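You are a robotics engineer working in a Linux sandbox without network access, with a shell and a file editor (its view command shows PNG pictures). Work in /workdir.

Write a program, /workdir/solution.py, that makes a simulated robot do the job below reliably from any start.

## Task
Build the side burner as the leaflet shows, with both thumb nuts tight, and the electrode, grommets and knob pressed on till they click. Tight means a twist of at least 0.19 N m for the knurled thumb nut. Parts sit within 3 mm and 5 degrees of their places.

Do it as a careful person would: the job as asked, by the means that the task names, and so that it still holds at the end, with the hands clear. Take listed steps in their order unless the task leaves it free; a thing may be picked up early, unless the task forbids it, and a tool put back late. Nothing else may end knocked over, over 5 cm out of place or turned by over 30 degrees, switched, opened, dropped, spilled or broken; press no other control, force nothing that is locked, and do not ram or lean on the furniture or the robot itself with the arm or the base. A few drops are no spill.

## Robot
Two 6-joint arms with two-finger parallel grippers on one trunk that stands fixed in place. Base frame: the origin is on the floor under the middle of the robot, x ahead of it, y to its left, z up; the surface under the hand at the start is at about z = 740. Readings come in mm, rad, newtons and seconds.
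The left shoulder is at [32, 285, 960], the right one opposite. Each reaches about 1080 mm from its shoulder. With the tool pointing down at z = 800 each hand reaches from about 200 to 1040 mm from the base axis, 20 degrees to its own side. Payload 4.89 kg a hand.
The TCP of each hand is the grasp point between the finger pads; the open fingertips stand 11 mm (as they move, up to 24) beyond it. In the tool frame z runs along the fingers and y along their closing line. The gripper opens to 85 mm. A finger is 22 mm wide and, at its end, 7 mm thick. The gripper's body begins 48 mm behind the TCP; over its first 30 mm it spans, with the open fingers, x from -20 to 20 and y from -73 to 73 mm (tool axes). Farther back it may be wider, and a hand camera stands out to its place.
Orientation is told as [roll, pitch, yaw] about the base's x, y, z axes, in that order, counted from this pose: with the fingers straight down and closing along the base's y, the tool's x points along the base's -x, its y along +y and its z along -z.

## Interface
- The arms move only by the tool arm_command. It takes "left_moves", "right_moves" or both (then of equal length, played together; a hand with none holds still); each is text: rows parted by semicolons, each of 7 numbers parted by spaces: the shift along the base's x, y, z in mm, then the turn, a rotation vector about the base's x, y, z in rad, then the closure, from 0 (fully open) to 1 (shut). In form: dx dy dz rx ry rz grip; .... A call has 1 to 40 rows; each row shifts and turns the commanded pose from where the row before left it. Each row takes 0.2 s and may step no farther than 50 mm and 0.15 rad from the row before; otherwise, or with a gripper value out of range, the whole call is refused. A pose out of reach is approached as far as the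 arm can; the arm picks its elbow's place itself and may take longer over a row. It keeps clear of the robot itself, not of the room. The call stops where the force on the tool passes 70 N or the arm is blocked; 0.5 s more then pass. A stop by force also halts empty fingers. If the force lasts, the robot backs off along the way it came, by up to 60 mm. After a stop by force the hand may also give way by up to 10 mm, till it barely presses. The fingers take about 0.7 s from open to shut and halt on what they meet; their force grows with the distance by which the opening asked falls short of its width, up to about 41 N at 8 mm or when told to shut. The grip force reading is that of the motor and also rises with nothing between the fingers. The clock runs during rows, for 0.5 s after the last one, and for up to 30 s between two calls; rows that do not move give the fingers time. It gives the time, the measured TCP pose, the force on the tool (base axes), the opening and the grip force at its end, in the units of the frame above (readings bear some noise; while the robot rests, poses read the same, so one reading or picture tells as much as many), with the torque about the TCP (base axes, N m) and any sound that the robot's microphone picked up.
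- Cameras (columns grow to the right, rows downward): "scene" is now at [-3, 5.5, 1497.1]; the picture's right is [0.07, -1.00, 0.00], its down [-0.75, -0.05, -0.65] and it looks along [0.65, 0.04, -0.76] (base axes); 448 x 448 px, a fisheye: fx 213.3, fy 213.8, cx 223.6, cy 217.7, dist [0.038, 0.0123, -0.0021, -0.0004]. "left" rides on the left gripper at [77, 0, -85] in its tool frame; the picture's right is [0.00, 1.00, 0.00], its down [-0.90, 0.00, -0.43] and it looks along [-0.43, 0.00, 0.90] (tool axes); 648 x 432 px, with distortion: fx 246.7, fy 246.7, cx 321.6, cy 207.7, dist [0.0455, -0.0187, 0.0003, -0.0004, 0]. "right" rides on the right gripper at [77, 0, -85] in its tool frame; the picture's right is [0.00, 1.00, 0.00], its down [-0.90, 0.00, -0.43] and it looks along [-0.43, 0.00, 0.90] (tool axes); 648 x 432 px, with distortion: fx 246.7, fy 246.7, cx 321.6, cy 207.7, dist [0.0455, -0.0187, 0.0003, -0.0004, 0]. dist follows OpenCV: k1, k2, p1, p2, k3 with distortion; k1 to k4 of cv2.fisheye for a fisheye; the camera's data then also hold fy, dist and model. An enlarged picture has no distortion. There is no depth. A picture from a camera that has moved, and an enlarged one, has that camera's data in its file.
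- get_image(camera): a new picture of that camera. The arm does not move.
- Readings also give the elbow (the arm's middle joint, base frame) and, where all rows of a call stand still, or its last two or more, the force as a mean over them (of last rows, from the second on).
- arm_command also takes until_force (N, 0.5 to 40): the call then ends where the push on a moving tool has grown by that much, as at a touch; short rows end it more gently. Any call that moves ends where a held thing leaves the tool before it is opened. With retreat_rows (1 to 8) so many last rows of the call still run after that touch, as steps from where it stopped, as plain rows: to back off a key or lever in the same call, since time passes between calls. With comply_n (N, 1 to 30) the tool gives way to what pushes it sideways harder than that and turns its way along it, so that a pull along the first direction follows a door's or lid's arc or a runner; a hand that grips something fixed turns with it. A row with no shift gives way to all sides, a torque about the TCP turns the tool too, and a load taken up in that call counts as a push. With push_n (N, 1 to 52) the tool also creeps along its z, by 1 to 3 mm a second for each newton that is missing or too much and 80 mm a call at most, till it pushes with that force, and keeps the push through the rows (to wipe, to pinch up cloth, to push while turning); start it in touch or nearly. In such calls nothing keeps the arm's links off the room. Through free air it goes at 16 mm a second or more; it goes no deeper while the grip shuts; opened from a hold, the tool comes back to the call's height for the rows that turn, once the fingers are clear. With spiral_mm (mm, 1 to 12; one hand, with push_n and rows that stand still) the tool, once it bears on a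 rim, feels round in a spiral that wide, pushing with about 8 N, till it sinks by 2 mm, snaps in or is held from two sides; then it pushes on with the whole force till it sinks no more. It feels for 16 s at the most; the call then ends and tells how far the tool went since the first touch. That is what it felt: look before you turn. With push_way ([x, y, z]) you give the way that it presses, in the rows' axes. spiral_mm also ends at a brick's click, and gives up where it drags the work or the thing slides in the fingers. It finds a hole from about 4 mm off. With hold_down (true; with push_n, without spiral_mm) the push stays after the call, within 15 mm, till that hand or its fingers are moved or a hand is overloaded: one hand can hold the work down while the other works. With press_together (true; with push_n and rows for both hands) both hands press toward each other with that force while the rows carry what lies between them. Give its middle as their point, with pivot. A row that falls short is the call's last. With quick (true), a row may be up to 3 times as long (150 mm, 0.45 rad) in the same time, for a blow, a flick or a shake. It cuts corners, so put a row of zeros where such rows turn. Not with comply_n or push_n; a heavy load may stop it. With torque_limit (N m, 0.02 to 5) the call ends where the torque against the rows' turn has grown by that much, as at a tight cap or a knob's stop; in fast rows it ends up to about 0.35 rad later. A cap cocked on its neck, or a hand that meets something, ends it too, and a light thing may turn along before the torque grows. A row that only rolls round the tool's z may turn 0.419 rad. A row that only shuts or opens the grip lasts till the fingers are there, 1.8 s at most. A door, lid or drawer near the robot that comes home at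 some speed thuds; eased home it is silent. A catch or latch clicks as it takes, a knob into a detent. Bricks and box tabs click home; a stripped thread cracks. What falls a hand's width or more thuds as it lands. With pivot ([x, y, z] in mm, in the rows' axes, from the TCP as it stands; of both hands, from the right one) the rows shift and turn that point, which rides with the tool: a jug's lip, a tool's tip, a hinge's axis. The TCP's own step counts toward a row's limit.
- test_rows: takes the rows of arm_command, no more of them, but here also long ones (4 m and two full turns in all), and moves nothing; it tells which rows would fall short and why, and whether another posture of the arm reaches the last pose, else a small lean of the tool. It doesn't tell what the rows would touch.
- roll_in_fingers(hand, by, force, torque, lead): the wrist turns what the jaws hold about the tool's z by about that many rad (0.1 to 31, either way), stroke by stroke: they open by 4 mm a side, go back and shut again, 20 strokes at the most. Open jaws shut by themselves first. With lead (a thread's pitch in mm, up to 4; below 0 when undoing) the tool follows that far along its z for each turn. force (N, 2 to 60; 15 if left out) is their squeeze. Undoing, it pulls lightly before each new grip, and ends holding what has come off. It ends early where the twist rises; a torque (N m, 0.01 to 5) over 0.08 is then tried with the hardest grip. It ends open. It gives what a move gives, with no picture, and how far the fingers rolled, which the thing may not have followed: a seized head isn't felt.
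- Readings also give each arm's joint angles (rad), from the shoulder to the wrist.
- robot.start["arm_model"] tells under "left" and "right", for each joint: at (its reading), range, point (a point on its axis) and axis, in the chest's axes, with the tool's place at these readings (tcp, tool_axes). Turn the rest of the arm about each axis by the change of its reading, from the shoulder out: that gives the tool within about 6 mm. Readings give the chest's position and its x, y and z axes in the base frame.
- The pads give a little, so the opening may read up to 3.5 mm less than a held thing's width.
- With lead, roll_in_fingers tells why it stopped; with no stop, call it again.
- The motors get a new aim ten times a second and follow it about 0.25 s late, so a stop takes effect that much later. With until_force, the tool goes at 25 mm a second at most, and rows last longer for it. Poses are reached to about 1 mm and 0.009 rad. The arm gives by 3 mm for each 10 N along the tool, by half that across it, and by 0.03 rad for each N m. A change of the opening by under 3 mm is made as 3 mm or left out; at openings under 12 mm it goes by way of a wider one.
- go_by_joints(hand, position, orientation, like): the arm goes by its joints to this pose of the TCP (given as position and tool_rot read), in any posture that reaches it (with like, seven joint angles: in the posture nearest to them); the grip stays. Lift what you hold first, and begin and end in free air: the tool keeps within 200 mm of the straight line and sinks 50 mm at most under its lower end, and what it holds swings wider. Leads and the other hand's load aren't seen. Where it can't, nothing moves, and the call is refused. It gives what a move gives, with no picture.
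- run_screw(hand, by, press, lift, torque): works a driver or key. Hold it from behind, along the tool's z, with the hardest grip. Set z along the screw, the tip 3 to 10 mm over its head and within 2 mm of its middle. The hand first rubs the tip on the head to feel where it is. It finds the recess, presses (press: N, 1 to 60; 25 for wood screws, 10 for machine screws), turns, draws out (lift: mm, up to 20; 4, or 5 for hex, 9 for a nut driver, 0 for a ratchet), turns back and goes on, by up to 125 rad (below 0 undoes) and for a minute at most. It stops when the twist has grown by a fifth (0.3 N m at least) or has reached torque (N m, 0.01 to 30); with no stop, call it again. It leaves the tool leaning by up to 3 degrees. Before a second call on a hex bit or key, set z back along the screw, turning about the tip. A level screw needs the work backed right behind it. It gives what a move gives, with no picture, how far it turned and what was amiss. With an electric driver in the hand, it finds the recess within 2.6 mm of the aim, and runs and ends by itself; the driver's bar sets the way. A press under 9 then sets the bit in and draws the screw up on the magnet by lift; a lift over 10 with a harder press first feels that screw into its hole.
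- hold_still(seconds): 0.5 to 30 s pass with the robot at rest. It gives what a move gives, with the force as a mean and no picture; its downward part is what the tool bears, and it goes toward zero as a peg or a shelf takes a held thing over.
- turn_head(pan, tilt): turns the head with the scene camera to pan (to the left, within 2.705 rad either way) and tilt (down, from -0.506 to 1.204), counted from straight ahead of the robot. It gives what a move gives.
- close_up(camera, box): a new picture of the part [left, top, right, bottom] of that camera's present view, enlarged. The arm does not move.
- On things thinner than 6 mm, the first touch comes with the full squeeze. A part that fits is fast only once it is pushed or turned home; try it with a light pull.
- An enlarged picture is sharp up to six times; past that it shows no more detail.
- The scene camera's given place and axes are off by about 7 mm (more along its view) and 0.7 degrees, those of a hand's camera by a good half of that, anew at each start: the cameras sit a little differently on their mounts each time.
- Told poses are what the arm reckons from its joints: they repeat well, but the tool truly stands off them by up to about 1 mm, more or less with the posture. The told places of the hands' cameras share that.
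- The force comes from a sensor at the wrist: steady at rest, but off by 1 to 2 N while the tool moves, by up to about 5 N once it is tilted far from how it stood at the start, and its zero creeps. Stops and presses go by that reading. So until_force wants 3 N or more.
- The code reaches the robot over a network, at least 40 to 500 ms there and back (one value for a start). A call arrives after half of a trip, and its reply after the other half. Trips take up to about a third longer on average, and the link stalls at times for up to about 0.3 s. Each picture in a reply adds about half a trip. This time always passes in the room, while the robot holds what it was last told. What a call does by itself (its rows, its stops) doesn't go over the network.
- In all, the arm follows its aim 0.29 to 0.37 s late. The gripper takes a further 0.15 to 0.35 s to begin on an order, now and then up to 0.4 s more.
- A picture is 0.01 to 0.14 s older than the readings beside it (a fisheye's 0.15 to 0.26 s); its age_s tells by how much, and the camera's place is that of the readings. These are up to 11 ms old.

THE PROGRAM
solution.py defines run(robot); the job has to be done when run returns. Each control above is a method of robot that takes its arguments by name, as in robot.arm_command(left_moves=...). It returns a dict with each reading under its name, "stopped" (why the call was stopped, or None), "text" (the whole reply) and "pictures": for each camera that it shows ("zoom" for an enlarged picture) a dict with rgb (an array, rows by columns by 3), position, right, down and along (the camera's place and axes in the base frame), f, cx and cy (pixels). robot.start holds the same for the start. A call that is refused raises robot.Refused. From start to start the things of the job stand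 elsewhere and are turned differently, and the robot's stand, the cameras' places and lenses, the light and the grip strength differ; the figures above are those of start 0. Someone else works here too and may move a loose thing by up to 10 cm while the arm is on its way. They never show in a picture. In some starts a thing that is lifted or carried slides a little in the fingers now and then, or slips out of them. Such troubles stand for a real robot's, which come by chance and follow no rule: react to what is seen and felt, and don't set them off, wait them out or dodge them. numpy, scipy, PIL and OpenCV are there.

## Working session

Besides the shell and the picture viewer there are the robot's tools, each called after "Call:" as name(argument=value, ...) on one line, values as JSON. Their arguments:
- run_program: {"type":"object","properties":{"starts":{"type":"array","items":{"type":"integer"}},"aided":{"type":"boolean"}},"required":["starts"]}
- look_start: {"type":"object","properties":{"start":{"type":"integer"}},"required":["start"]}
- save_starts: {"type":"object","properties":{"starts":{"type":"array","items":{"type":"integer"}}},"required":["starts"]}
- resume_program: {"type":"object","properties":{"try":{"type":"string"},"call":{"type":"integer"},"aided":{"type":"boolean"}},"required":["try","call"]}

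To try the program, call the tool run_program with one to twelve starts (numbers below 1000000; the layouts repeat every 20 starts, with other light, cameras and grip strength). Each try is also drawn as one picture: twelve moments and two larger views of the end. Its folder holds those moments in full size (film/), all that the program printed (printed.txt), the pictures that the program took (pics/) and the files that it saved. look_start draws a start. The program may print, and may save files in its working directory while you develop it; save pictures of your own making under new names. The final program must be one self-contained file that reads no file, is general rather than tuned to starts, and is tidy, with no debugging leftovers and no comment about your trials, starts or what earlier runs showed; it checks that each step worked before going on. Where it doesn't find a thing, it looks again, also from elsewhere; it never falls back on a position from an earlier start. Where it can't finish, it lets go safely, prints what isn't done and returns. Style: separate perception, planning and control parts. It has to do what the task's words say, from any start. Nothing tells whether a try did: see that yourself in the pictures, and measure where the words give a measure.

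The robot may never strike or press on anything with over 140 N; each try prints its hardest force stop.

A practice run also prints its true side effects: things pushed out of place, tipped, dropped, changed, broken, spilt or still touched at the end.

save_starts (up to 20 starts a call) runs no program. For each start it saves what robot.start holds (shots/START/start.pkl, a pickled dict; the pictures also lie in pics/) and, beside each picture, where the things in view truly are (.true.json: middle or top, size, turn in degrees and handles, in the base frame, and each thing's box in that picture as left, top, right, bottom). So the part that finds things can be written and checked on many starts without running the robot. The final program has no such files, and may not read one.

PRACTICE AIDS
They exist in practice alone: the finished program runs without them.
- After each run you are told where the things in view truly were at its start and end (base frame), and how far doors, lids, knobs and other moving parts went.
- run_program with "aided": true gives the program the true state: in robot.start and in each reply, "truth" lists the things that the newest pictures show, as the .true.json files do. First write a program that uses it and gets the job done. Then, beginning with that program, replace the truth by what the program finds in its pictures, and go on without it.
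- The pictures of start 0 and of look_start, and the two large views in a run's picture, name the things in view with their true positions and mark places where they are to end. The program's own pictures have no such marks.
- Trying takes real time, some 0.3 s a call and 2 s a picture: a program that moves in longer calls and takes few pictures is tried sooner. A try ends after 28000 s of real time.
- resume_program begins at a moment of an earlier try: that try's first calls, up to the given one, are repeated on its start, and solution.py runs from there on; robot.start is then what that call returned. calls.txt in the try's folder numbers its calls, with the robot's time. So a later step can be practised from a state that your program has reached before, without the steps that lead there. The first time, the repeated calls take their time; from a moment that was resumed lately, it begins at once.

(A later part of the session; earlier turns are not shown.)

```bash
cd /workdir/dev; cat src/00_base.py src/15_kinds.py
```

```text
"""Builds the side burner as its leaflet shows.

Lengths are in mm, angles in rad, forces in N, all in the robot's base frame unless said otherwise.
The file has four parts: the things' shapes, perception, planning and control; the job comes last.
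"""
import functools
import itertools
import math
import re
from dataclasses import dataclass, replace

import cv2
import numpy as np
from scipy.spatial.distance import cdist
from scipy.spatial.transform import Rotation

# ======================================================================================
# Geometry
# ======================================================================================

EX, EY, UP = np.eye(3)
TOOL_DOWN = np.diag([-1.0, 1.0, -1.0])


def vec(*values):
    return np.array(values, float)


def norm(v):
    return float(np.linalg.norm(v))


def unit(v):
    v = np.asarray(v, float)
    return v / np.maximum(np.linalg.norm(v, axis=-1, keepdims=True), 1e-12)


def turn(rotvec):
    return cv2.Rodrigues(np.asarray(rotvec, float))[0]


def turn_of(matrix):
    return Rotation.from_matrix(matrix).as_rotvec()


def spin(angle):
    return turn(UP * angle)


def heading(angle):
    return vec(math.cos(angle), math.sin(angle), 0)


def bearing(v):
    return math.atan2(v[1], v[0])


def wrap(angle, period=2 * math.pi):
    return (angle + period / 2) % period - period / 2


def swing(a, b):
    """The rotation vector that takes the unit vector a to b by the shortest way."""
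    axis = np.cross(a, b)
    if norm(axis) < 1e-9:
        return np.zeros(3) if a @ b > 0 else math.pi * unit(np.cross(a, EX + 0.1 * EY))
    return unit(axis) * math.atan2(norm(axis), a @ b)


class Pose:
    """A rigid transform: the place p and the axes R of a frame."""

    def __init__(self, p=(0, 0, 0), R=None):
        self.p = np.array(p, float)
        self.R = np.eye(3) if R is None else np.array(R, float)

    def __call__(self, points):
        return np.asarray(points, float) @ self.R.T + self.p

    def __matmul__(self, other):
        return Pose(self(other.p), self.R @ other.R)

    def local(self, points):
        return (np.asarray(points, float) - self.p) @ self.R

    def inverse(self):
        return Pose(-self.p @ self.R, self.R.T)

    def shifted(self, shift):
        return Pose(self.p + shift, self.R)

    def nudged(self, twist, pivot=(0, 0, 0)):
        """Shifted by twist[:3] and turned by twist[3:] about the pivot, a point of its own frame."""
        R = turn(twist[3:]) @ self.R
        return Pose(self(pivot) + twist[:3] - R @ pivot, R)

    @property
    def axis(self):
        return self.R[:, 2]

    @property
    def yaw(self):
        return bearing(self.R[:, 0])

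    @property
    def tilt(self):
        return math.acos(np.clip(self.R[2, 2], -1, 1))


def tool_axes(yaw, lean=(0, 0, 0)):
    """The tool's axes: fingers down, turned by yaw, then leant by a level rotation vector."""
    return turn(lean) @ spin(yaw) @ TOOL_DOWN


def yaw_and_lean(R):
    lean = swing(-UP, R[:, 2])
    return bearing((turn(-lean) @ R @ TOOL_DOWN)[:, 0]), lean



@dataclass(frozen=True, eq=False)
class Handle:
    """Where a thing can be gripped: across the y of frame, between two heights of that frame."""
    frame: Pose
    width: float
    low: float
    high: float
    length: float = 3.0   # of the patch that a pad can touch, along the frame's x
    cost: float = 0.0


def round_handles(width, low, high):
    return tuple(Handle(Pose(R=spin(k * math.pi / 12)), width, low, high) for k in range(24))


def flat_handles(places, width, low, high):
    """Handles on straight walls; places holds each one's direction, distance from the origin and cost."""
    return tuple(Handle(Pose(distance * heading(angle), spin(angle + flip)), width, low, high, 16.0, cost)
                 for angle, distance, cost in places for flip in (0, math.pi))


@dataclass(frozen=True, eq=False)
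class Kind:
    """A kind of thing: what it looks like, how many there are and where it can be gripped."""
    name: str
    shape: Shape
    colour: str
    count: int = 1
    sameness: int = 0       # in how many turns about its axis it looks the same; 0: round
    tumbles: bool = False   # may come to rest on its side or top
    shiny: bool = False     # shows its colour only on top
    handles: tuple = ()
    squeeze: float = 12.0   # by how much the opening asked falls short of its width

    def middle(self):
        return (self.shape.skin.min(0) + self.shape.skin.max(0)) / 2

    def radius(self):
        return float(np.linalg.norm(self.shape.skin - self.middle, axis=1).max())


PAN_KIND = Kind("pan", PAN, "pale", sameness=1)
BOARD_KIND = Kind("parts board", BOARD, "wood", sameness=1)
LEAFLET_KIND = Kind("leaflet", LEAFLET, "pale", sameness=1)
BASE_KIND = Kind("burner base", BASE, "pale", sameness=2, handles=round_handles(54, 6, 22))
NUT_KIND = Kind("thumb nut", NUT, "pale", 2, tumbles=True, shiny=True, handles=round_handles(24.5, 4, 14.5))
ELECTRODE_KIND = Kind("electrode", ELECTRODE, "pale", tumbles=True, handles=round_handles(12, 9, 31.5))
GROMMET_KIND = Kind("grommet", GROMMET, "red", 4, tumbles=True, handles=round_handles(18, 7, 19), squeeze=8.0)
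RING_KIND = Kind("flame ring", RING, "brass", handles=round_handles(57, 6, 18))
CAP_KIND = Kind("burner cap", CAP, "dark", handles=round_handles(58, 6, 13))
SUPPORT_KIND = Kind("pan support", SUPPORT, "dark", sameness=4,
                    handles=flat_handles([(math.pi / 4 + k * math.pi / 2, 32, 0) for k in range(4)], 6, 44, 55))
GUARD_KIND = Kind("wind guard", GUARD, "mirror", 2, sameness=1,
                  handles=flat_handles([(angle, distance, cost) for angle in (0, math.pi / 2)
                                        for distance, cost in ((28, 0), (45, 1), (65, 3))], 1.5, 33, 55))
KNOB_KIND = Kind("knob", KNOB, "dark", tumbles=True, handles=round_handles(38, 5, 24))
PART_KINDS = (BASE_KIND, NUT_KIND, ELECTRODE_KIND, GROMMET_KIND, RING_KIND, CAP_KIND, SUPPORT_KIND, GUARD_KIND,
              KNOB_KIND)


@dataclass(eq=False)
class Thing:
    kind: Kind
    pose: Pose
    score: float = 1.0

    @property
    def middle(self):
        return self.pose(self.kind.middle)

    @property
    def skin(self):
        return self.pose(self.kind.shape.skin)


@dataclass(frozen=True, eq=False)
class Seat:
    """A part's place in the pan's frame."""
    kind: Kind
    pose: Pose
    depth: float        # how far above that place the part first meets what it goes on
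    floor: float        # the height, in the part's frame, that the fingers have to keep above
    fixing: str = "rest"
    turns: int = 24     # in how many turns about its axis it may go in
    free_gap: float = 2.5   # a touch higher above that place than this means that the part hasn't found its way in


STEPS = [
    [Seat(BASE_KIND, Pose(), STUD_HEIGHT, 6.0, turns=2)],
    [Seat(NUT_KIND, Pose(stud + UP * 4), STUD_HEIGHT - 4, 3.0, "screw", free_gap=7.3) for stud in STUDS],
    [Seat(ELECTRODE_KIND, Pose(ELECTRODE_HOLE - UP * 9), 9.0, 11.0, "press", free_gap=4.0)],
    [Seat(GROMMET_KIND, Pose(hole - UP * 7), 7.0, 9.0, "press", free_gap=3.5) for hole in GROMMET_HOLES],
    [Seat(RING_KIND, Pose(UP * 16), 6.0, 7.0)],
    [Seat(CAP_KIND, Pose(UP * 28), 6.0, 7.0)],
    [Seat(SUPPORT_KIND, Pose(UP * 4.5), 7.5, 40.0, turns=4)],
    [Seat(GUARD_KIND, Pose(GUARD_CORNER * (side, 1, 1), spin(angle)), 12.0, 30.0, turns=1)
     for side, angle in ((1, math.pi), (-1, -math.pi / 2))],
    [Seat(KNOB_KIND, Pose(STEM + UP * 3), 14.0, 6.0, "press", turns=1, free_gap=5.0)],
]


class Scene:
    """What is known of the things on the table."""

    def __init__(self, pan):
        self.pan = Thing(PAN_KIND, pan)
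        self.others = []    # the leaflet, the board and the loose parts
        self.filled = []    # the seats that have their part
        self.mistaken = []  # finds that a closer look didn't bear out
        self.table = None

    @property
    def built(self):
        return [Thing(seat.kind, self.pan.pose @ seat.pose) for seat in self.filled]

    def around(self, thing=None):
        """All things but this one."""
        return [other for other in (self.pan, *self.built, *self.others) if other is not thing]

    def loose(self, kind):
        return [thing for thing in self.others if thing.kind is kind]

    def missing(self, kind):
        return kind.count - len(self.loose(kind)) - sum(seat.kind is kind for seat in self.filled)
```

```bash
cd /workdir/dev; cat src/20_view.py
```

```text
# ======================================================================================
# Perception: cameras and edges
# ======================================================================================

DIRECTIONS = 8
SHINE = np.float32([1, -0.3, 0.3])   # weights of the channels that set bright steel off from the table
COLOURS = ("table", "wood", "red", "brass", "dark", "pale")


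def tint(logs):
    """Redness, blueness and brightness from the logarithms of a picture's channels."""
    return np.stack([logs[..., 0] - logs[..., 1], logs[..., 2] - logs[..., 1], logs.mean(-1)], -1)


def colour_maps(relative_tint):
    """How surely (0 to 1) each pixel has each of COLOURS, from its tint against the green table's."""
    def over(values, level, width):
        return np.clip(0.5 + (values - level) / width, 0, 1)

    red, blue, bright = np.moveaxis(relative_tint, -1, 0)
    grey = over(red + 0.5 * blue, 0.1, 0.06) * over(red, 0.05, 0.04) * over(-red, -0.42, 0.1) * over(blue, -0.04, 0.04)
    return {"table": over(-np.abs(red), -0.07, 0.05) * over(-np.abs(blue), -0.09, 0.06),
            "wood": over(red, 0.14, 0.06) * over(-red, -0.4, 0.1) * over(-blue, 0.045, 0.04) * over(blue, -0.27, 0.1),
            "red": over(red, 0.48, 0.16) * over(blue, -0.28, 0.1),
            "brass": over(-blue, 0.32, 0.12) * over(red, 0.15, 0.1),
            "dark": grey * over(-bright, 0.1, 0.2),
            "pale": grey * over(bright, -0.3, 0.2)}


def edge_maps(logs):
    """How surely (0 to 1) an edge runs through each pixel, for each of DIRECTIONS across it."""
    dx, dy = (cv2.Sobel(logs, cv2.CV_32F, k, 1 - k, scale=1 / 8) for k in (1, 0))
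    xx, yy, xy = (dx * dx).sum(-1), (dy * dy).sum(-1), (dx * dy).sum(-1)
    strength, across = (xx + yy) / (xx + yy + 0.06 ** 2), np.arctan2(2 * xy, xx - yy)
    return [strength * np.maximum(np.cos(across - 2 * math.pi * k / DIRECTIONS), 0) for k in range(DIRECTIONS)]


class Camera:
    """The lens of a picture, at a pose of the tool. mount is its true pose in the frame of its told one."""

    def __init__(self, picture, tool, opening, mount):
        self.tool, self.told = tool, tool @ CAMERA_ON_TOOL
        self.pose = self.told @ mount
        self.focal = vec(picture["f"], picture.get("fy", picture["f"]))
        self.middle = vec(picture["cx"], picture["cy"]) - 0.5
        self.distortion = np.array(picture.get("dist", np.zeros(5)), float)
        self.size = vec(*np.shape(picture["rgb"])[1::-1])
        self.fingers = finger_blocks(opening)

    @property
    def eye(self):
        return self.pose.p

    def project(self, points, pose=None):
        local = (pose or self.pose).local(points)
        depth = np.maximum(local[..., 2], 1e-3)
        x, y = np.clip(local[..., 0] / depth, -1.9, 1.9), np.clip(local[..., 1] / depth, -1.3, 1.3)
        k1, k2, p1, p2, k3 = self.distortion
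        r2 = x * x + y * y
        stretch = 1 + r2 * (k1 + r2 * (k2 + r2 * k3))
        bent = np.stack([x * stretch + 2 * p1 * x * y + p2 * (r2 + 2 * x * x),
                         y * stretch + p1 * (r2 + 2 * y * y) + 2 * p2 * x * y], -1)
        return np.where(local[..., 2:] > 1, bent * self.focal + self.middle, -1e4)

    def pixel_size(self, points):
        return np.maximum(self.pose.local(points)[..., 2], 1) / self.focal[0]

    def inside(self, pixels, border=2):
        return ((pixels >= border) & (pixels < self.size - 1 - border)).all(-1)

    def behind_fingers(self, points, margin=1.0):
        local, eye = self.tool.local(points), self.tool.local(self.eye)
        return np.any([block.hides(local, eye, margin) for block in self.fingers], 0)

    def behind(self, things, points):
        """Which of the points the things hide."""
        hidden = np.zeros(len(points), bool)
        way = unit(points - self.eye)
        for thing in things:
            middle = thing.middle - self.eye
            close = middle @ middle - (way @ middle) ** 2 < thing.kind.radius ** 2
            if close.any():
                hidden[close] |= thing.kind.shape.hides(thing.pose.local(points[close]), thing.pose.local(self.eye))
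        return hidden

    def shows(self, points, things, border=2):
        return self.inside(self.project(points), border) & ~self.behind_fingers(points) & ~self.behind(things, points)


class View(Camera):
    """One picture of a hand's camera; table_tint is the table's colour in that camera."""

    def __init__(self, picture, opening, mount, table_tint):
        u, _, vt = np.linalg.svd(np.array([picture["right"], picture["down"], picture["along"]], float).T)
        super().__init__(picture, Pose(picture["position"], u @ vt) @ CAMERA_ON_TOOL.inverse(), opening, mount)
        self.rgb = np.asarray(picture["rgb"])[..., :3]
        self.logs = np.log(cv2.GaussianBlur(self.rgb.astype(np.float32), (0, 0), 0.8) + 12)
        self.table_tint = table_tint
        self._cues = {}

    def colours(self):
        return colour_maps(tint(self.logs) - self.table_tint)

    def free_pixels(self, margin=3.0):
        """A mask of the pixels that the gripper doesn't cover."""
        mask = np.ones(self.rgb.shape[:2], np.uint8)
        for block in self.fingers:
            skin = Block(block.low - margin, block.high + margin).skin(12)
            pixels = self.project(self.tool(skin))
            pixels = pixels[pixels[:, 0] > -1e4]
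            cv2.fillConvexPoly(mask, cv2.convexHull(np.round(pixels).astype(np.int32)), 0)
        return mask

    def sample(self, image, pixels):
        flat = np.asarray(pixels, np.float32).reshape(-1, pixels.shape[-2], 2)
        found = cv2.remap(image, flat, None, cv2.INTER_LINEAR, borderMode=cv2.BORDER_REPLICATE)
        return found.reshape(pixels.shape[:-1] + image.shape[2:])

    def cues(self, grain):
        """Maps (-1 to 1) of the edges in each direction and of each colour, and their pixels to a cell, near grain."""
        grain = 2 ** max(0, round(2 * math.log2(grain)) / 2)
        if grain not in self._cues:
            small = cv2.resize(self.rgb.astype(np.float32), None, fx=1 / grain, fy=1 / grain,
                               interpolation=cv2.INTER_AREA)
            logs = np.log(cv2.GaussianBlur(small, (0, 0), 0.7) + 12)
            maps = np.dstack([*edge_maps(logs), *colour_maps(tint(logs) - self.table_tint).values()])
            self._cues[grain] = np.pad(2 * maps - 1, ((1, 1), (1, 1), (0, 0)))
        return self._cues[grain], grain


class Plan:
    """A level grid of points, onto which pictures are redrawn as if from straight above."""

    def __init__(self, low, high, z, cell):
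        self.low, self.cell, self.z = np.array(low[:2], float), cell, z
        x, y = np.meshgrid(np.arange(low[0], high[0], cell), np.arange(low[1], high[1], cell))
        self.points = np.stack([x, y, np.full_like(x, z)], -1)

    def draw(self, view, image):
        """The redrawn image, and where it holds anything."""
        pixels = view.project(self.points)
        free = view.sample(view.free_pixels() * np.uint8(255), pixels) > 250
        return view.sample(image, pixels), view.inside(pixels) & free

    def place(self, cells):
        cells = np.asarray(cells, float)
        return np.concatenate([self.low + cells * self.cell, np.full(cells.shape[:-1] + (1,), self.z)], -1)

    def cells(self, points):
        return (np.asarray(points)[..., :2] - self.low) / self.cell


class EdgeMatch:
    """The picture's edges that lie next to a shape's visible edges, within reach mm."""

    def __init__(self, view, shape, pose, reach, others=()):
        points, tangents = shape.edges(pose.local(view.eye))
        world = pose(points)
        keep = view.shows(world, others)
        self.view, self.points, world = view, points[keep], world[keep]
        self.scale = view.pixel_size(world)
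        pixels = view.project(world)
        self.normal = unit(view.project(pose(self.points + 0.2 * tangents[keep])) - pixels)[:, ::-1] * (1, -1)
        self.target, self.weight = pixels, np.zeros(len(pixels))
        if len(pixels):
            scale = float(np.median(self.scale))
            self._search(pixels, max(1.5, reach / scale), shape.line_width and shape.line_width / scale)

    def _colours(self, pixels, offsets):
        across = pixels[:, None] + offsets[:, None] * self.normal[:, None]
        along = (self.normal[:, ::-1] * (1, -1))[:, None]
        return sum(self.view.sample(self.view.logs, across + k * along) for k in (-1.5, 0, 1.5)) / 3

    def _search(self, pixels, reach, line_width):
        step = max(0.5, reach / 24)
        offsets = step * np.arange(-math.ceil(reach / step) - 1, math.ceil(reach / step) + 2)
        if line_width:
            def shine(offset):
                return self._colours(pixels, offsets + offset) @ SHINE
            middle = (shine(-0.3 * line_width) + shine(0) + shine(0.3 * line_width)) / 3
            beside = 0.5 * line_width + 2
            change = 1.5 * np.maximum(middle - np.maximum(shine(-beside), shine(beside)), 0)
        else:
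            change = self._colours(pixels, offsets + 2 * step) - self._colours(pixels, offsets - 2 * step)
            change = np.linalg.norm(change, axis=-1)
        peak = (change[:, 1:-1] >= change[:, :-2]) & (change[:, 1:-1] > change[:, 2:])
        strength = change ** 2 / (change ** 2 + 0.15 ** 2)
        best = 1 + np.argmax(peak * (change ** 0.7 * np.exp(-(offsets / reach) ** 2))[:, 1:-1], 1)
        rows = np.arange(len(pixels))
        before, here, after = (change[rows, best + k] for k in (-1, 0, 1))
        fraction = np.clip(0.5 * (before - after) / np.minimum(before - 2 * here + after, -1e-9), -1, 1)
        self.target = pixels + (offsets[best] + fraction * step)[:, None] * self.normal
        self.weight = strength[rows, best] * peak[rows, best - 1]

    def gaps(self, pose, camera=None):
        return np.sum((self.view.project(pose(self.points), camera) - self.target) * self.normal, -1) * self.scale


def settle(gaps_of, weight, count, spread, stiffness):
    """The count parameters that close the gaps best, ignoring gaps much wider than spread."""
    values, step = np.zeros(count), 1e-3
    gaps = gaps_of(values)
    slopes = np.stack([(gaps_of(step * one) - gaps) / step for one in np.eye(count)], 1)
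    for _ in range(5):
        trust = weight / (1 + ((gaps + slopes @ values) / spread) ** 2) ** 2
        weighted = slopes.T * trust
        values = np.linalg.solve(weighted @ slopes + np.diag(stiffness * np.ones(count)), -weighted @ gaps)
    return values


def freedoms(shifts=(), turns=(), size=20.0):
    """Columns of twists: shifts along and turns about the given axes, the turns scaled to move size by 1 mm."""
    return np.array([[*axis, 0, 0, 0] for axis in shifts] + [[0, 0, 0, *(axis / size)] for axis in turns]).T


def fit_pose(kind, pose, views, free, reaches=(3, 2, 1.2, 0.8, 0.6), others=(), riders=(), stiffness=0.05):
    """Moves a thing, as free allows, onto the pictures' edges. Gives its pose and how well it fits (0 to 1).

    others may hide it; riders have a kind and a pose in its frame, and move with it.
    """
    support = 0.0
    places = [Pose()] + [rider.pose for rider in riders]
    for reach in reaches:
        members = [Thing(kind, pose)] + [Thing(rider.kind, pose @ rider.pose) for rider in riders]
        matches = [(place, EdgeMatch(view, member.kind.shape, member.pose, reach,
                                     [*others, *(other for other in members if other is not member)]))
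                   for view in views for place, member in zip(places, members)]
        weight = np.concatenate([match.weight for _, match in matches])
        if weight.sum() < 4:
            return pose, 0.0

        def gaps_of(values):
            moved = pose.nudged(free @ values, kind.middle)
            return np.concatenate([match.gaps(moved @ place) for place, match in matches])

        values = settle(gaps_of, weight, free.shape[1], reach * 0.7, stiffness)
        slack = np.maximum(0.35, 0.7 * np.concatenate([match.scale for _, match in matches]))
        support = float(np.mean(weight * np.exp(-0.5 * (gaps_of(values) / slack) ** 2)))
        pose = pose.nudged(free @ values, kind.middle)
    return pose, support


LEVEL = freedoms((EX, EY), (UP,), 80.0)


def spot_pan(view):
    """The pan's rough pose, from the pattern of its dark holes; None where that isn't seen."""
    plan = Plan(view.eye - 520, view.eye + 520, TABLE_Z + PAN_HEIGHT, 1.5)
    bright, valid = plan.draw(view, view.logs.mean(2))
    around = cv2.morphologyEx(bright, cv2.MORPH_CLOSE, cv2.getStructuringElement(cv2.MORPH_ELLIPSE, (21, 21)))
    dark = (around - bright > 0.45) & valid
    _, _, stats, middles = cv2.connectedComponentsWithStats(dark.astype(np.uint8))
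    width, height, area = (stats[:, 2:] * (plan.cell, plan.cell, plan.cell ** 2)).T
    spots = plan.place(middles[(area > 20) & (np.maximum(width, height) < 34) & (area > 0.45 * width * height)])
    pattern = np.array([*GROMMET_HOLES, ELECTRODE_HOLE, STEM])
    best, best_score = None, 3.3
    for (i, j), (a, b) in itertools.product(itertools.permutations(range(4), 2), itertools.combinations(spots, 2)):
        if abs(norm(b - a) / norm(pattern[j] - pattern[i]) - 1) > 0.06:
            continue
        axes = spin(bearing(b - a) - bearing(pattern[j] - pattern[i]))
        pose = Pose((a + b) / 2 - axes @ (pattern[i] + pattern[j]) / 2, axes)
        miss = np.linalg.norm(pose(pattern)[:, None] - spots, axis=-1).min(1)
        hits = np.exp(-0.5 * (miss / 6) ** 2)
        if hits.sum() > best_score and hits[4:].max() > 0.5:
            best, best_score = pose, hits.sum()
    return best


def calibrate(views, pan):
    """Finds the camera's true mount and the pan's pose from views of the bare pan with the hand turned.

    Also gives how well the views then show the pan (0 to 1), each one by itself.
    """
    mount, matches = Pose(), []
    for view in views:
        seen = spot_pan(view)
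        own, _ = fit_pose(PAN_KIND, seen if seen and norm(seen.p - pan.p) < 30 else pan, [view], LEVEL, (6, 4))
        own, _ = fit_pose(PAN_KIND, own, [view], freedoms(np.eye(3), np.eye(3), 100.0), (5, 3, 2, 1.2))
        matches.append(EdgeMatch(view, PAN, own, 1.2))
    camera_free, pan_free = freedoms(np.eye(3), np.eye(3), 200.0), freedoms(np.eye(3), (UP,), 100.0)
    for spread in (20, 5, 1, 0.5, 0.4):
        weight = np.concatenate([match.weight for match in matches] + [[20.0]])

        def gaps_of(values):
            moved, pose = mount.nudged(camera_free @ values[:6]), pan.nudged(pan_free @ values[6:])
            height = 0.1 * (pose.p[2] - TABLE_Z - PAN_HEIGHT)
            return np.concatenate([match.gaps(pose, match.view.told @ moved) for match in matches] + [[height]])

        values = settle(gaps_of, weight, 10, spread, 1e-3)
        mount, pan = mount.nudged(camera_free @ values[:6]), pan.nudged(pan_free @ values[6:])
        for view in views:
            view.pose = view.told @ mount
        if spread <= 1:
            matches = [EdgeMatch(view, PAN, pan, 1.0) for view in views]
    return mount, pan, [np.mean(match.weight * np.exp(-0.5 * (match.gaps(pan) / 0.6) ** 2)) for match in matches]
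```

```bash
cd /workdir/dev; cat src/30_find.py
```

```text
# ======================================================================================
# Perception: finding things
# ======================================================================================

STEEP = 0.8   # a part that tilts more than this lies rather than stands


def table_tint_in(views):
    """The tint of the table, which is the greenest large surface in the views."""
    plan = Plan((330, -650), (1050, 650), TABLE_Z, 6.0)
    seen = np.vstack([drawn[valid] for drawn, valid in (plan.draw(view, tint(view.logs)) for view in views)])
    greenest = np.percentile(seen[:, 0], 15)
    return np.median(seen[np.abs(seen[:, 0] - greenest) < 0.03], 0)


class Outline:
    """What a view should show of a thing: edges, with the thing's colour inside them and another outside."""

    def __init__(self, view, kind, pose, others, cell):
        shape, eye = kind.shape, pose.local(view.eye)
        points, tangents = shape.edges(eye)
        stride = max(1, len(points) // 90)
        points, tangents = points[::stride], tangents[::stride]
        world = pose(points)
        seen = ~view.behind_fingers(world) & ~view.behind(others, world)
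        points, tangents, world = points[seen], tangents[seen], world[seen]
        pixel = float(view.pixel_size(pose(kind.middle)))
        self.view, (self.maps, self.grain) = view, view.cues(cell / pixel)
        along = view.project(pose(points + 0.2 * tangents)) - view.project(world)
        direction = np.round(np.arctan2(along[:, 0], -along[:, 1]) / math.pi * DIRECTIONS).astype(int) % DIRECTIONS
        self.points, self.layer, self.weight = world, direction, np.ones(len(world))
        if kind.colour in COLOURS:
            aside = unit(np.cross(tangents, eye - points)) * 1.6 * pixel * self.grain
            probes = np.vstack([points + aside, points - aside])
            rays = unit(probes - eye)
            inside = shape.hides(probes + rays * 2 * kind.radius, eye)
            weight = np.where(inside, 0.5, -0.5)
            weight *= ~view.behind([other for other in others if other.kind.colour == kind.colour],
                                   pose(probes + rays * 250))
            if kind.shiny:
                depth = pose(probes)[:, 2] - pose(shape.skin)[:, 2].max() + 2.5
                weight *= ~inside | shape.hides(probes - rays * (depth / (rays @ pose.R[2]))[:, None], eye)
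            self.points = np.vstack([world, pose(probes)])
            self.layer = np.r_[direction, np.full(len(probes), DIRECTIONS + COLOURS.index(kind.colour))]
            self.weight = np.r_[self.weight, weight]
        self.weight *= stride * shape.pitch / (pixel * self.grain)

    def evidence(self, shifts):
        """For each shift of the thing, what speaks for it less what speaks against it; and the most there could be."""
        pixels = self.view.project(self.points + shifts[:, None])
        cells = np.clip(np.floor((pixels + 0.5) / self.grain) + 1, 0, vec(*self.maps.shape[1::-1]) - 1).astype(int)
        found = self.maps[cells[..., 1], cells[..., 0], self.layer]
        return found @ self.weight, (found != 0) @ np.abs(self.weight)


def grid(span, step, axes=(EX, EY)):
    """Shifts in a disc of the plane of the two axes."""
    ticks = step * np.arange(-(span // step), span // step + 1)
    return np.array([a * axes[0] + b * axes[1] for a in ticks for b in ticks if math.hypot(a, b) <= span + step / 2])


def search(kind, poses, shifts, views, others, cell):
    """Each of the poses at its best shift, with the evidence for it; the best first."""
    found = []
    for pose in poses:
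        evidence = sum(Outline(view, kind, pose, others, cell).evidence(shifts)[0] for view in views)
        best = int(np.argmax(evidence))
        found.append((float(evidence[best]), pose.shifted(shifts[best])))
    return sorted(found, key=lambda pair: -pair[0])


def likeness(kind, pose, views, others, cell):
    """The evidence for the thing at this pose, and its share (-1 to 1) of the most there could be."""
    evidence, most = np.sum([Outline(view, kind, pose, others, cell).evidence(np.zeros((1, 3))) for view in views], 0)
    return float(evidence[0]), float(evidence[0] / max(most[0], 6 * kind.radius / cell))


def rested(kind, axes, middle, floor):
    """The pose with these axes that has its middle over the given point and its lowest point on the floor."""
    place = middle - axes @ kind.middle
    return Pose((*place[:2], floor - (kind.shape.skin @ axes[2]).min()), axes)


def postures(kind, step, tilts):
    """The axes, about step apart, in which a thing of this kind may be found at these tilts."""
    if not kind.tumbles:
        return [spin(angle) for angle in (np.arange(0, 2 * math.pi / kind.sameness, step) if kind.sameness else [0])]
    counts = [max(1, round(2 * math.pi * math.sin(tilt) / step)) for tilt in tilts]
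    return [spin(2 * math.pi * k / count) @ turn(EY * tilt) for tilt, count in zip(tilts, counts) for k in range(count)]


def floors_at(point, things, margin=12.0):
    """The heights on which a thing within margin of this point may rest."""
    floors = [TABLE_Z]
    for thing in things:
        if thing.kind in (PAN_KIND, BOARD_KIND):
            slab = thing.kind.shape.solids[0]
            top = thing.pose.p[2] + slab.high[2]
            local = thing.pose.local(point)[:2]
            outside = np.maximum(slab.low[:2] - local, local - slab.high[:2]).max()
            floors = [top] if outside < -margin else floors + [top] if outside < margin else floors
    return floors


def best_views(views, point, others, count):
    """The views that show the point largest."""
    showing = [view for view in views if view.shows(point[None], others, 8)[0]]
    return sorted(showing, key=lambda view: norm(view.eye - point) / view.focal[0])[:count]


def turning(kind, pose):
    """The axes about which a turn of the thing can be seen, as long as it stays at rest."""
    return (UP,) if kind.sameness or abs(pose.axis[2]) < 0.99 else ()


def best_of(kind, poses, shifts, views, others, cell, freedoms_of):
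    """The best of the poses, shifted and fitted to the views, as a thing; and the evidence for it."""
    rated = []
    for _, pose in search(kind, poses, shifts, views, others, cell)[:4]:
        pose, _ = fit_pose(kind, pose, views, freedoms_of(pose), (2 * cell, cell, 0.7 * cell, 0.7 * cell), others)
        rated.append((*likeness(kind, pose, views, others, 0.7 * cell), pose))
    evidence, share, pose = max(rated, key=lambda entry: entry[0])
    return Thing(kind, pose, share), evidence


def place_near(kind, point, views, others, span, cell):
    """The thing of this kind that the views show best within span of the point."""
    step, shifts = np.clip(3.5 * cell / kind.radius, 0.1, 0.45), grid(span, cell)
    floors = floors_at(point, others)
    poses = [rested(kind, axes, point, floor) for axes in postures(kind, step, (0, math.pi / 2, math.pi))
             for floor in floors]
    thing, evidence = best_of(kind, poses, shifts, views, others, cell,
                              lambda pose: freedoms((EX, EY), turning(kind, pose), kind.radius))
    may_lean = kind.tumbles and len(views) > 1 and len(floors_at(point, others, kind.radius + 5)) > 1
    if may_lean and thing.score > -0.15:
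        poses = [rested(kind, axes, point, TABLE_Z + 1) for axes in postures(kind, 0.45, (0.5, 1.0, 2.1, 2.6))]
        leaning, more = best_of(kind, poses, shifts, views, others, cell,
                                lambda pose: freedoms(np.eye(3), pose.R.T[:2], kind.radius))
        if more > max(evidence, 0) * 1.15 + 10:
            return leaning
    return thing


class TableMap:
    """The views' colours, redrawn from above and merged."""

    def __init__(self, views, others, z=TABLE_Z + 12):
        self.plan = Plan((280, -760), (1160, 760), z, 3.0)
        self.views, self.others = views, others
        merged = self.merge(self.plan, [np.dstack(list(view.colours().values())) for view in views])
        self.colours = dict(zip(COLOURS, np.moveaxis(merged, -1, 0)))
        _, labels, stats, _ = cv2.connectedComponentsWithStats((self.colours["table"] > 0.6).astype(np.uint8))
        green = np.argwhere(labels == 1 + np.argmax(stats[1:, cv2.CC_STAT_AREA]))[:, ::-1]
        whole = cv2.fillConvexPoly(np.zeros(labels.shape, np.uint8), cv2.convexHull(green.astype(np.int32)), 1)
        self.on_table = cv2.erode(whole, np.ones((11, 11)), borderValue=0)
        for thing in others:
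            if thing.kind is LEAFLET_KIND:
                behind = self.plan.cells(thing.pose([(-3, -214, 0), (-3, 214, 0), (600, 214, 0), (600, -214, 0)]))
                cv2.fillConvexPoly(self.on_table, np.round(behind).astype(np.int32), 0)

    def merge(self, plan, images):
        total, weights = 0.0, 1e-3
        for view, image in zip(self.views, images):
            drawn, valid = plan.draw(view, image)
            valid[valid] = ~view.behind(self.others, plan.points[valid])
            weight = (valid * (300 / np.linalg.norm(plan.points - view.eye, axis=-1)) ** 4)[..., None]
            total, weights = total + weight * drawn.reshape(valid.shape + (-1,)), weights + weight
        return (total / weights).astype(np.float32)

    def spots(self, colour, radius, count, taken=()):
        """Points around which, within radius, there is most of the colour."""
        present = self.colours[colour] * self.on_table
        for thing in taken:
            for column, row in np.unique(np.round(self.plan.cells(thing.skin)).astype(int), axis=0):
                cv2.circle(present, (column, row), 2, 0, -1)
        cells = round(radius / self.plan.cell)
        disc = cv2.getStructuringElement(cv2.MORPH_ELLIPSE, (2 * cells + 1, 2 * cells + 1)).astype(np.float32)
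        cover = cv2.GaussianBlur(cv2.filter2D(present, -1, disc / disc.sum()), (0, 0), 0.25 * cells)
        cover -= 0.7 * cv2.GaussianBlur(present, (0, 0), 2 * cells)
        points = []
        while len(points) < count and cover.max() > 0.04:
            peak = np.unravel_index(np.argmax(cover), cover.shape)[::-1]
            points.append(self.plan.place(peak))
            cv2.circle(cover, tuple(map(int, peak)), round(1.7 * cells), 0, -1)
        return points

    def guard_poses(self, count):
        """Poses at which thin bright lines, at the height of a wind guard's top edge, meet at a right angle."""
        plan = Plan((280, -760), (1160, 760), TABLE_Z + GUARD_HEIGHT, 2.0)
        lines = []
        for view in self.views:
            shine = np.log(view.rgb.astype(np.float32) + 12) @ SHINE
            ridge = cv2.morphologyEx(cv2.GaussianBlur(shine, (0, 0), 0.6), cv2.MORPH_TOPHAT, np.ones((5, 5)))
            lines.append(cv2.GaussianBlur(np.clip(ridge / 0.2 - 0.25, 0, 1), (0, 0), 0.7))
        lines = self.merge(plan, lines)[..., 0]
        lines = cv2.morphologyEx(lines, cv2.MORPH_TOPHAT, np.ones((5, 5)))
        lines *= cv2.resize(self.on_table, lines.shape[::-1])
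        length, quarter = round(GUARD_LEG / plan.cell), 30
        legs = []
        for k in range(4 * quarter):
            kernel = np.zeros((2 * length + 1, 2 * length + 1), np.uint8)
            end = length * (1 + heading(k / quarter * math.pi / 2)[:2])
            cv2.line(kernel, (length, length), tuple(map(int, np.round(end))), 255, 1, cv2.LINE_AA)
            legs.append(np.maximum(cv2.filter2D(lines, -1, np.float32(kernel / kernel.sum())), 0))
        corners = np.array([legs[k] * legs[(k + quarter) % len(legs)] for k in range(len(legs))])
        best, poses = corners.max(0), []
        for _ in range(count):
            row, column = map(int, np.unravel_index(np.argmax(best), best.shape))
            angle = np.argmax(corners[:, row, column]) / quarter * math.pi / 2
            poses.append(Pose(plan.place((column, row)) - UP * GUARD_HEIGHT, spin(angle)))
            cv2.circle(best, (column, row), 12, 0, -1)
        return poses


def find_leaflet(views, pan):
    """The leaflet, which stands somewhere behind the pan and faces the robot."""
    poses = [Pose((pan.p[0] + 200, pan.p[1], TABLE_Z), spin(angle)) for angle in np.arange(-0.6, 0.61, 0.1)]
    others = [Thing(PAN_KIND, pan)]
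    pose = search(LEAFLET_KIND, poses, grid(220, 12), views, others, 12)[0][1]
    pose, _ = fit_pose(LEAFLET_KIND, pose, views, freedoms((EX, EY), (UP,), 200), (20, 10, 5, 3), others)
    return Thing(LEAFLET_KIND, pose, likeness(LEAFLET_KIND, pose, views, others, 5)[1])


def overlapping(a, b):
    """Whether the two things can't both be there."""
    if norm(a.middle - b.middle) > a.kind.radius + b.kind.radius:
        return False
    small, large = sorted((a, b), key=lambda thing: thing.kind.radius)
    if small.kind is large.kind and norm(a.middle - b.middle) < 0.8 * a.kind.radius:
        return True
    if large.kind in (PAN_KIND, BOARD_KIND):
        return large.kind.shape.solids[0].distance(large.pose.local(small.skin)).min() < -5
    return np.linalg.norm(large.skin - small.middle, axis=1).min() < 0.35 * min(small.kind.radius, 20)


def place_at_spot(kind, spot, views, others):
    """The thing of this kind that the views show best near a spot of its colour; None if none shows that place."""
    cell = np.clip(kind.radius / 25, 1.5, 5)
    showing = best_views(views, spot + UP * 5, others, 3)
    if not showing:
        return None
    thing = place_near(kind, spot, showing, others, np.clip(0.5 * kind.radius, 10, 35), cell)
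    showing = best_views(views, thing.middle + UP * 5, others, 3)
    return Thing(kind, thing.pose, likeness(kind, thing.pose, showing, others, 0.7 * cell)[1]) if showing else None


def place_guard(pose, views, others):
    """A wind guard fitted to the views near this pose; None if none shows that place."""
    showing = best_views(views, pose(vec(20, 20, GUARD_HEIGHT)), others, 4)
    if not showing:
        return None
    pose, support = fit_pose(GUARD_KIND, pose, showing, LEVEL, (5, 2.5, 1.5), others)
    return Thing(GUARD_KIND, pose, support - 0.2)


def find_things(views, table, known, wanted, mistaken=()):
    """Looks for as many things of each kind as wanted says, besides the known ones. Gives those found."""
    things = list(known)
    for kind in sorted(wanted, key=lambda kind: -kind.radius):
        if kind is GUARD_KIND:
            candidates = [place_guard(pose, views, things) for pose in table.guard_poses(wanted[kind] + 3)]
        else:
            taken = [thing for thing in things if thing.kind.colour == kind.colour]
            spots = table.spots(kind.colour, kind.radius * (0.75 if kind.tumbles else 0.95), wanted[kind] + 3, taken)
            candidates = [place_at_spot(kind, spot, views, things) for spot in spots]
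        count = 0
        for thing in sorted(filter(None, candidates), key=lambda thing: -thing.score + 0.3 * sum(
                other.kind is kind and norm(other.middle - thing.middle) < 12 for other in mistaken)):
            dbg2('   ',kind.name,thing.middle,round(thing.pose.tilt,2),round(thing.score,2))  #D
            if count < wanted[kind] and thing.score > 0.05 and not any(overlapping(thing, other) for other in things):
                things.append(thing)
                count += 1
    return things[len(known):]


def still_there(thing, views, others):
    """Whether the views show the thing at its place, or don't show that place at all."""
    showing = best_views(views, thing.middle + UP * 5, others, 3)
    if not showing or thing.kind is LEAFLET_KIND:
        return True
    if thing.kind is GUARD_KIND:
        return fit_pose(GUARD_KIND, thing.pose, showing, LEVEL, (3, 1.5), others)[1] > 0.25
    cell = np.clip(thing.kind.radius / 25, 1.5, 5)
    pose = search(thing.kind, [thing.pose], grid(2 * cell, cell), showing, others, cell)[0][1]
    return likeness(thing.kind, pose, showing, others, cell)[1] > 0.05


def take_stock(scene, views):
    """Brings the scene up to date with views of the whole table."""
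    scene.others = [thing for thing in scene.others if still_there(thing, views, scene.around(thing))]
    table = TableMap(views, [scene.pan, *scene.loose(LEAFLET_KIND)])
    wanted = {kind: scene.missing(kind) for kind in (BOARD_KIND, *PART_KINDS) if scene.missing(kind) > 0}
    scene.others += find_things(views, table, scene.around(), wanted, scene.mistaken)
    scene.table = scene.table or table


def with_pointer(pose, views):
    """A knob's pose, turned about its axis as its red pointer shows; None where that isn't seen."""
    spots = grid(13, 0.25)
    points = pose(spots + UP * KNOB_TOP)
    red = np.zeros(len(spots))
    for view in views:
        if unit(view.eye - points[0]) @ pose.axis > 0.4:
            red += view.sample(view.colours()["red"], view.project(points)[None])[0] * ~view.behind_fingers(points)
    stripe = spots[red > 0.5 * max(red.max(), 0.8)]
    if len(stripe) < 120:
        return None
    along = np.linalg.eigh(np.cov(stripe.T))[1][:, -1]
    outward = unit(stripe.mean(0))
    return pose @ Pose(R=spin(bearing(-(along * np.sign(along @ outward) + outward))))


def examine(thing, views, others):
    """The thing as close views show it near its supposed place; None if it isn't there."""
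    kind = thing.kind
    if kind is GUARD_KIND:
        pose, support = fit_pose(kind, thing.pose, views, LEVEL, (7, 4, 2, 1), others)
        return Thing(kind, pose, support) if support > 0.45 else None
    found = place_near(kind, thing.middle, views, others, 8, np.clip(kind.radius / 25, 0.8, 2.5))
    if found.score < 0.1:
        return None
    if kind.tumbles:
        axes = spin(bearing(found.pose.axis)) @ turn(EY * found.pose.tilt)
        found.pose = Pose(found.middle - axes @ kind.middle, axes)
    if kind is KNOB_KIND and found.pose.tilt < STEEP:
        found.pose = with_pointer(found.pose, views)
    return found if found.pose else None


def confirm(thing, view, others):
    """The level shift that brings the thing to where the view shows it; None if it isn't near its place."""
    kind = thing.kind
    pose, support = fit_pose(kind, thing.pose, [view], freedoms((EX, EY)), (2.5, 1.5, 0.8), others, stiffness=1.0)
    seen = support - 0.3 if kind is GUARD_KIND else likeness(kind, pose, [view], others, 0.8)[1]
    dbg('    confirm',(pose.p-thing.pose.p).round(2),round(support,2),round(seen,2))  #D
    return pose.p - thing.pose.p if seen > 0 else None


def held_pose(thing, view, others):
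    """Where the view shows a thing that is supposed to be in the fingers at its pose; None if it can't tell.

    Between the pads it can only have slid along them, and turned about the line on which they close.
    """
    kind, (across, closing, along) = thing.kind, view.tool.R.T
    free = freedoms((across, closing, along), (closing,), kind.radius)
    pose, support = fit_pose(kind, thing.pose, [view], free, (2.5, 1.5, 1, 0.7), stiffness=(2, 2, 2, 6))
    if kind is GUARD_KIND:
        dbg('    held',view.tool.R.T@(pose.p-thing.pose.p),turn_of(pose.R@thing.pose.R.T)@closing,support)  #D
        return pose if support > 0.2 else None
    evidence, share = likeness(kind, pose, [view], others, 0.6)
    pad = thing.pose.local(view.tool(UP * 18))
    turned = [thing.pose.nudged(np.r_[0, 0, 0, closing * angle], pad) for angle in np.arange(-0.6, 0.61, 0.1)]
    slid, more = best_of(kind, turned, grid(12, 0.8, (across, along)), [view], others, 0.85, lambda _: free)
    dbg('    held',*[(np.round(view.tool.R.T@(p(kind.middle)-thing.middle),2),round(turn_of(p.R@thing.pose.R.T)@closing,3),round(e),round(s,2)) for p,e,s in ((pose,evidence,share),(slid.pose,more,slid.score))])  #D
    if slid.score > max(share, 0) + 0.12:
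        return slid.pose
    return pose if share > -0.1 else None


def sits(thing, view, others):
    """Whether the view shows a part at the pose that it should have."""
    kind = thing.kind
    pose, support = fit_pose(kind, thing.pose, [view], freedoms((EX, EY)), (1.5, 1, 0.7), others, stiffness=1.0)
    dbg('    sits', pose.p - thing.pose.p, support, likeness(kind, pose, [view], others, 0.8)[1])  #D
    return support > 0.15 and norm(pose.p - thing.pose.p) < 2.5


def track_pan(scene, wide, close, others):
    """The pan's pose from a wide view, refined where a close view looks; None if it isn't near its place."""
    pose, support = fit_pose(PAN_KIND, scene.pan.pose, [wide], LEVEL, (6, 3, 1.5, 1), others, scene.filled)
    near, fit = fit_pose(PAN_KIND, pose, [close], freedoms((EX, EY)), (1.5, 1, 0.7), others, scene.filled, 3.0)
    dbg('    pan',(pose.p-scene.pan.pose.p).round(2),round(pose.yaw-scene.pan.pose.yaw,4),round(support,2),(near.p-pose.p).round(2),round(fit,2))  #D
    return near if support > 0.22 else None
```

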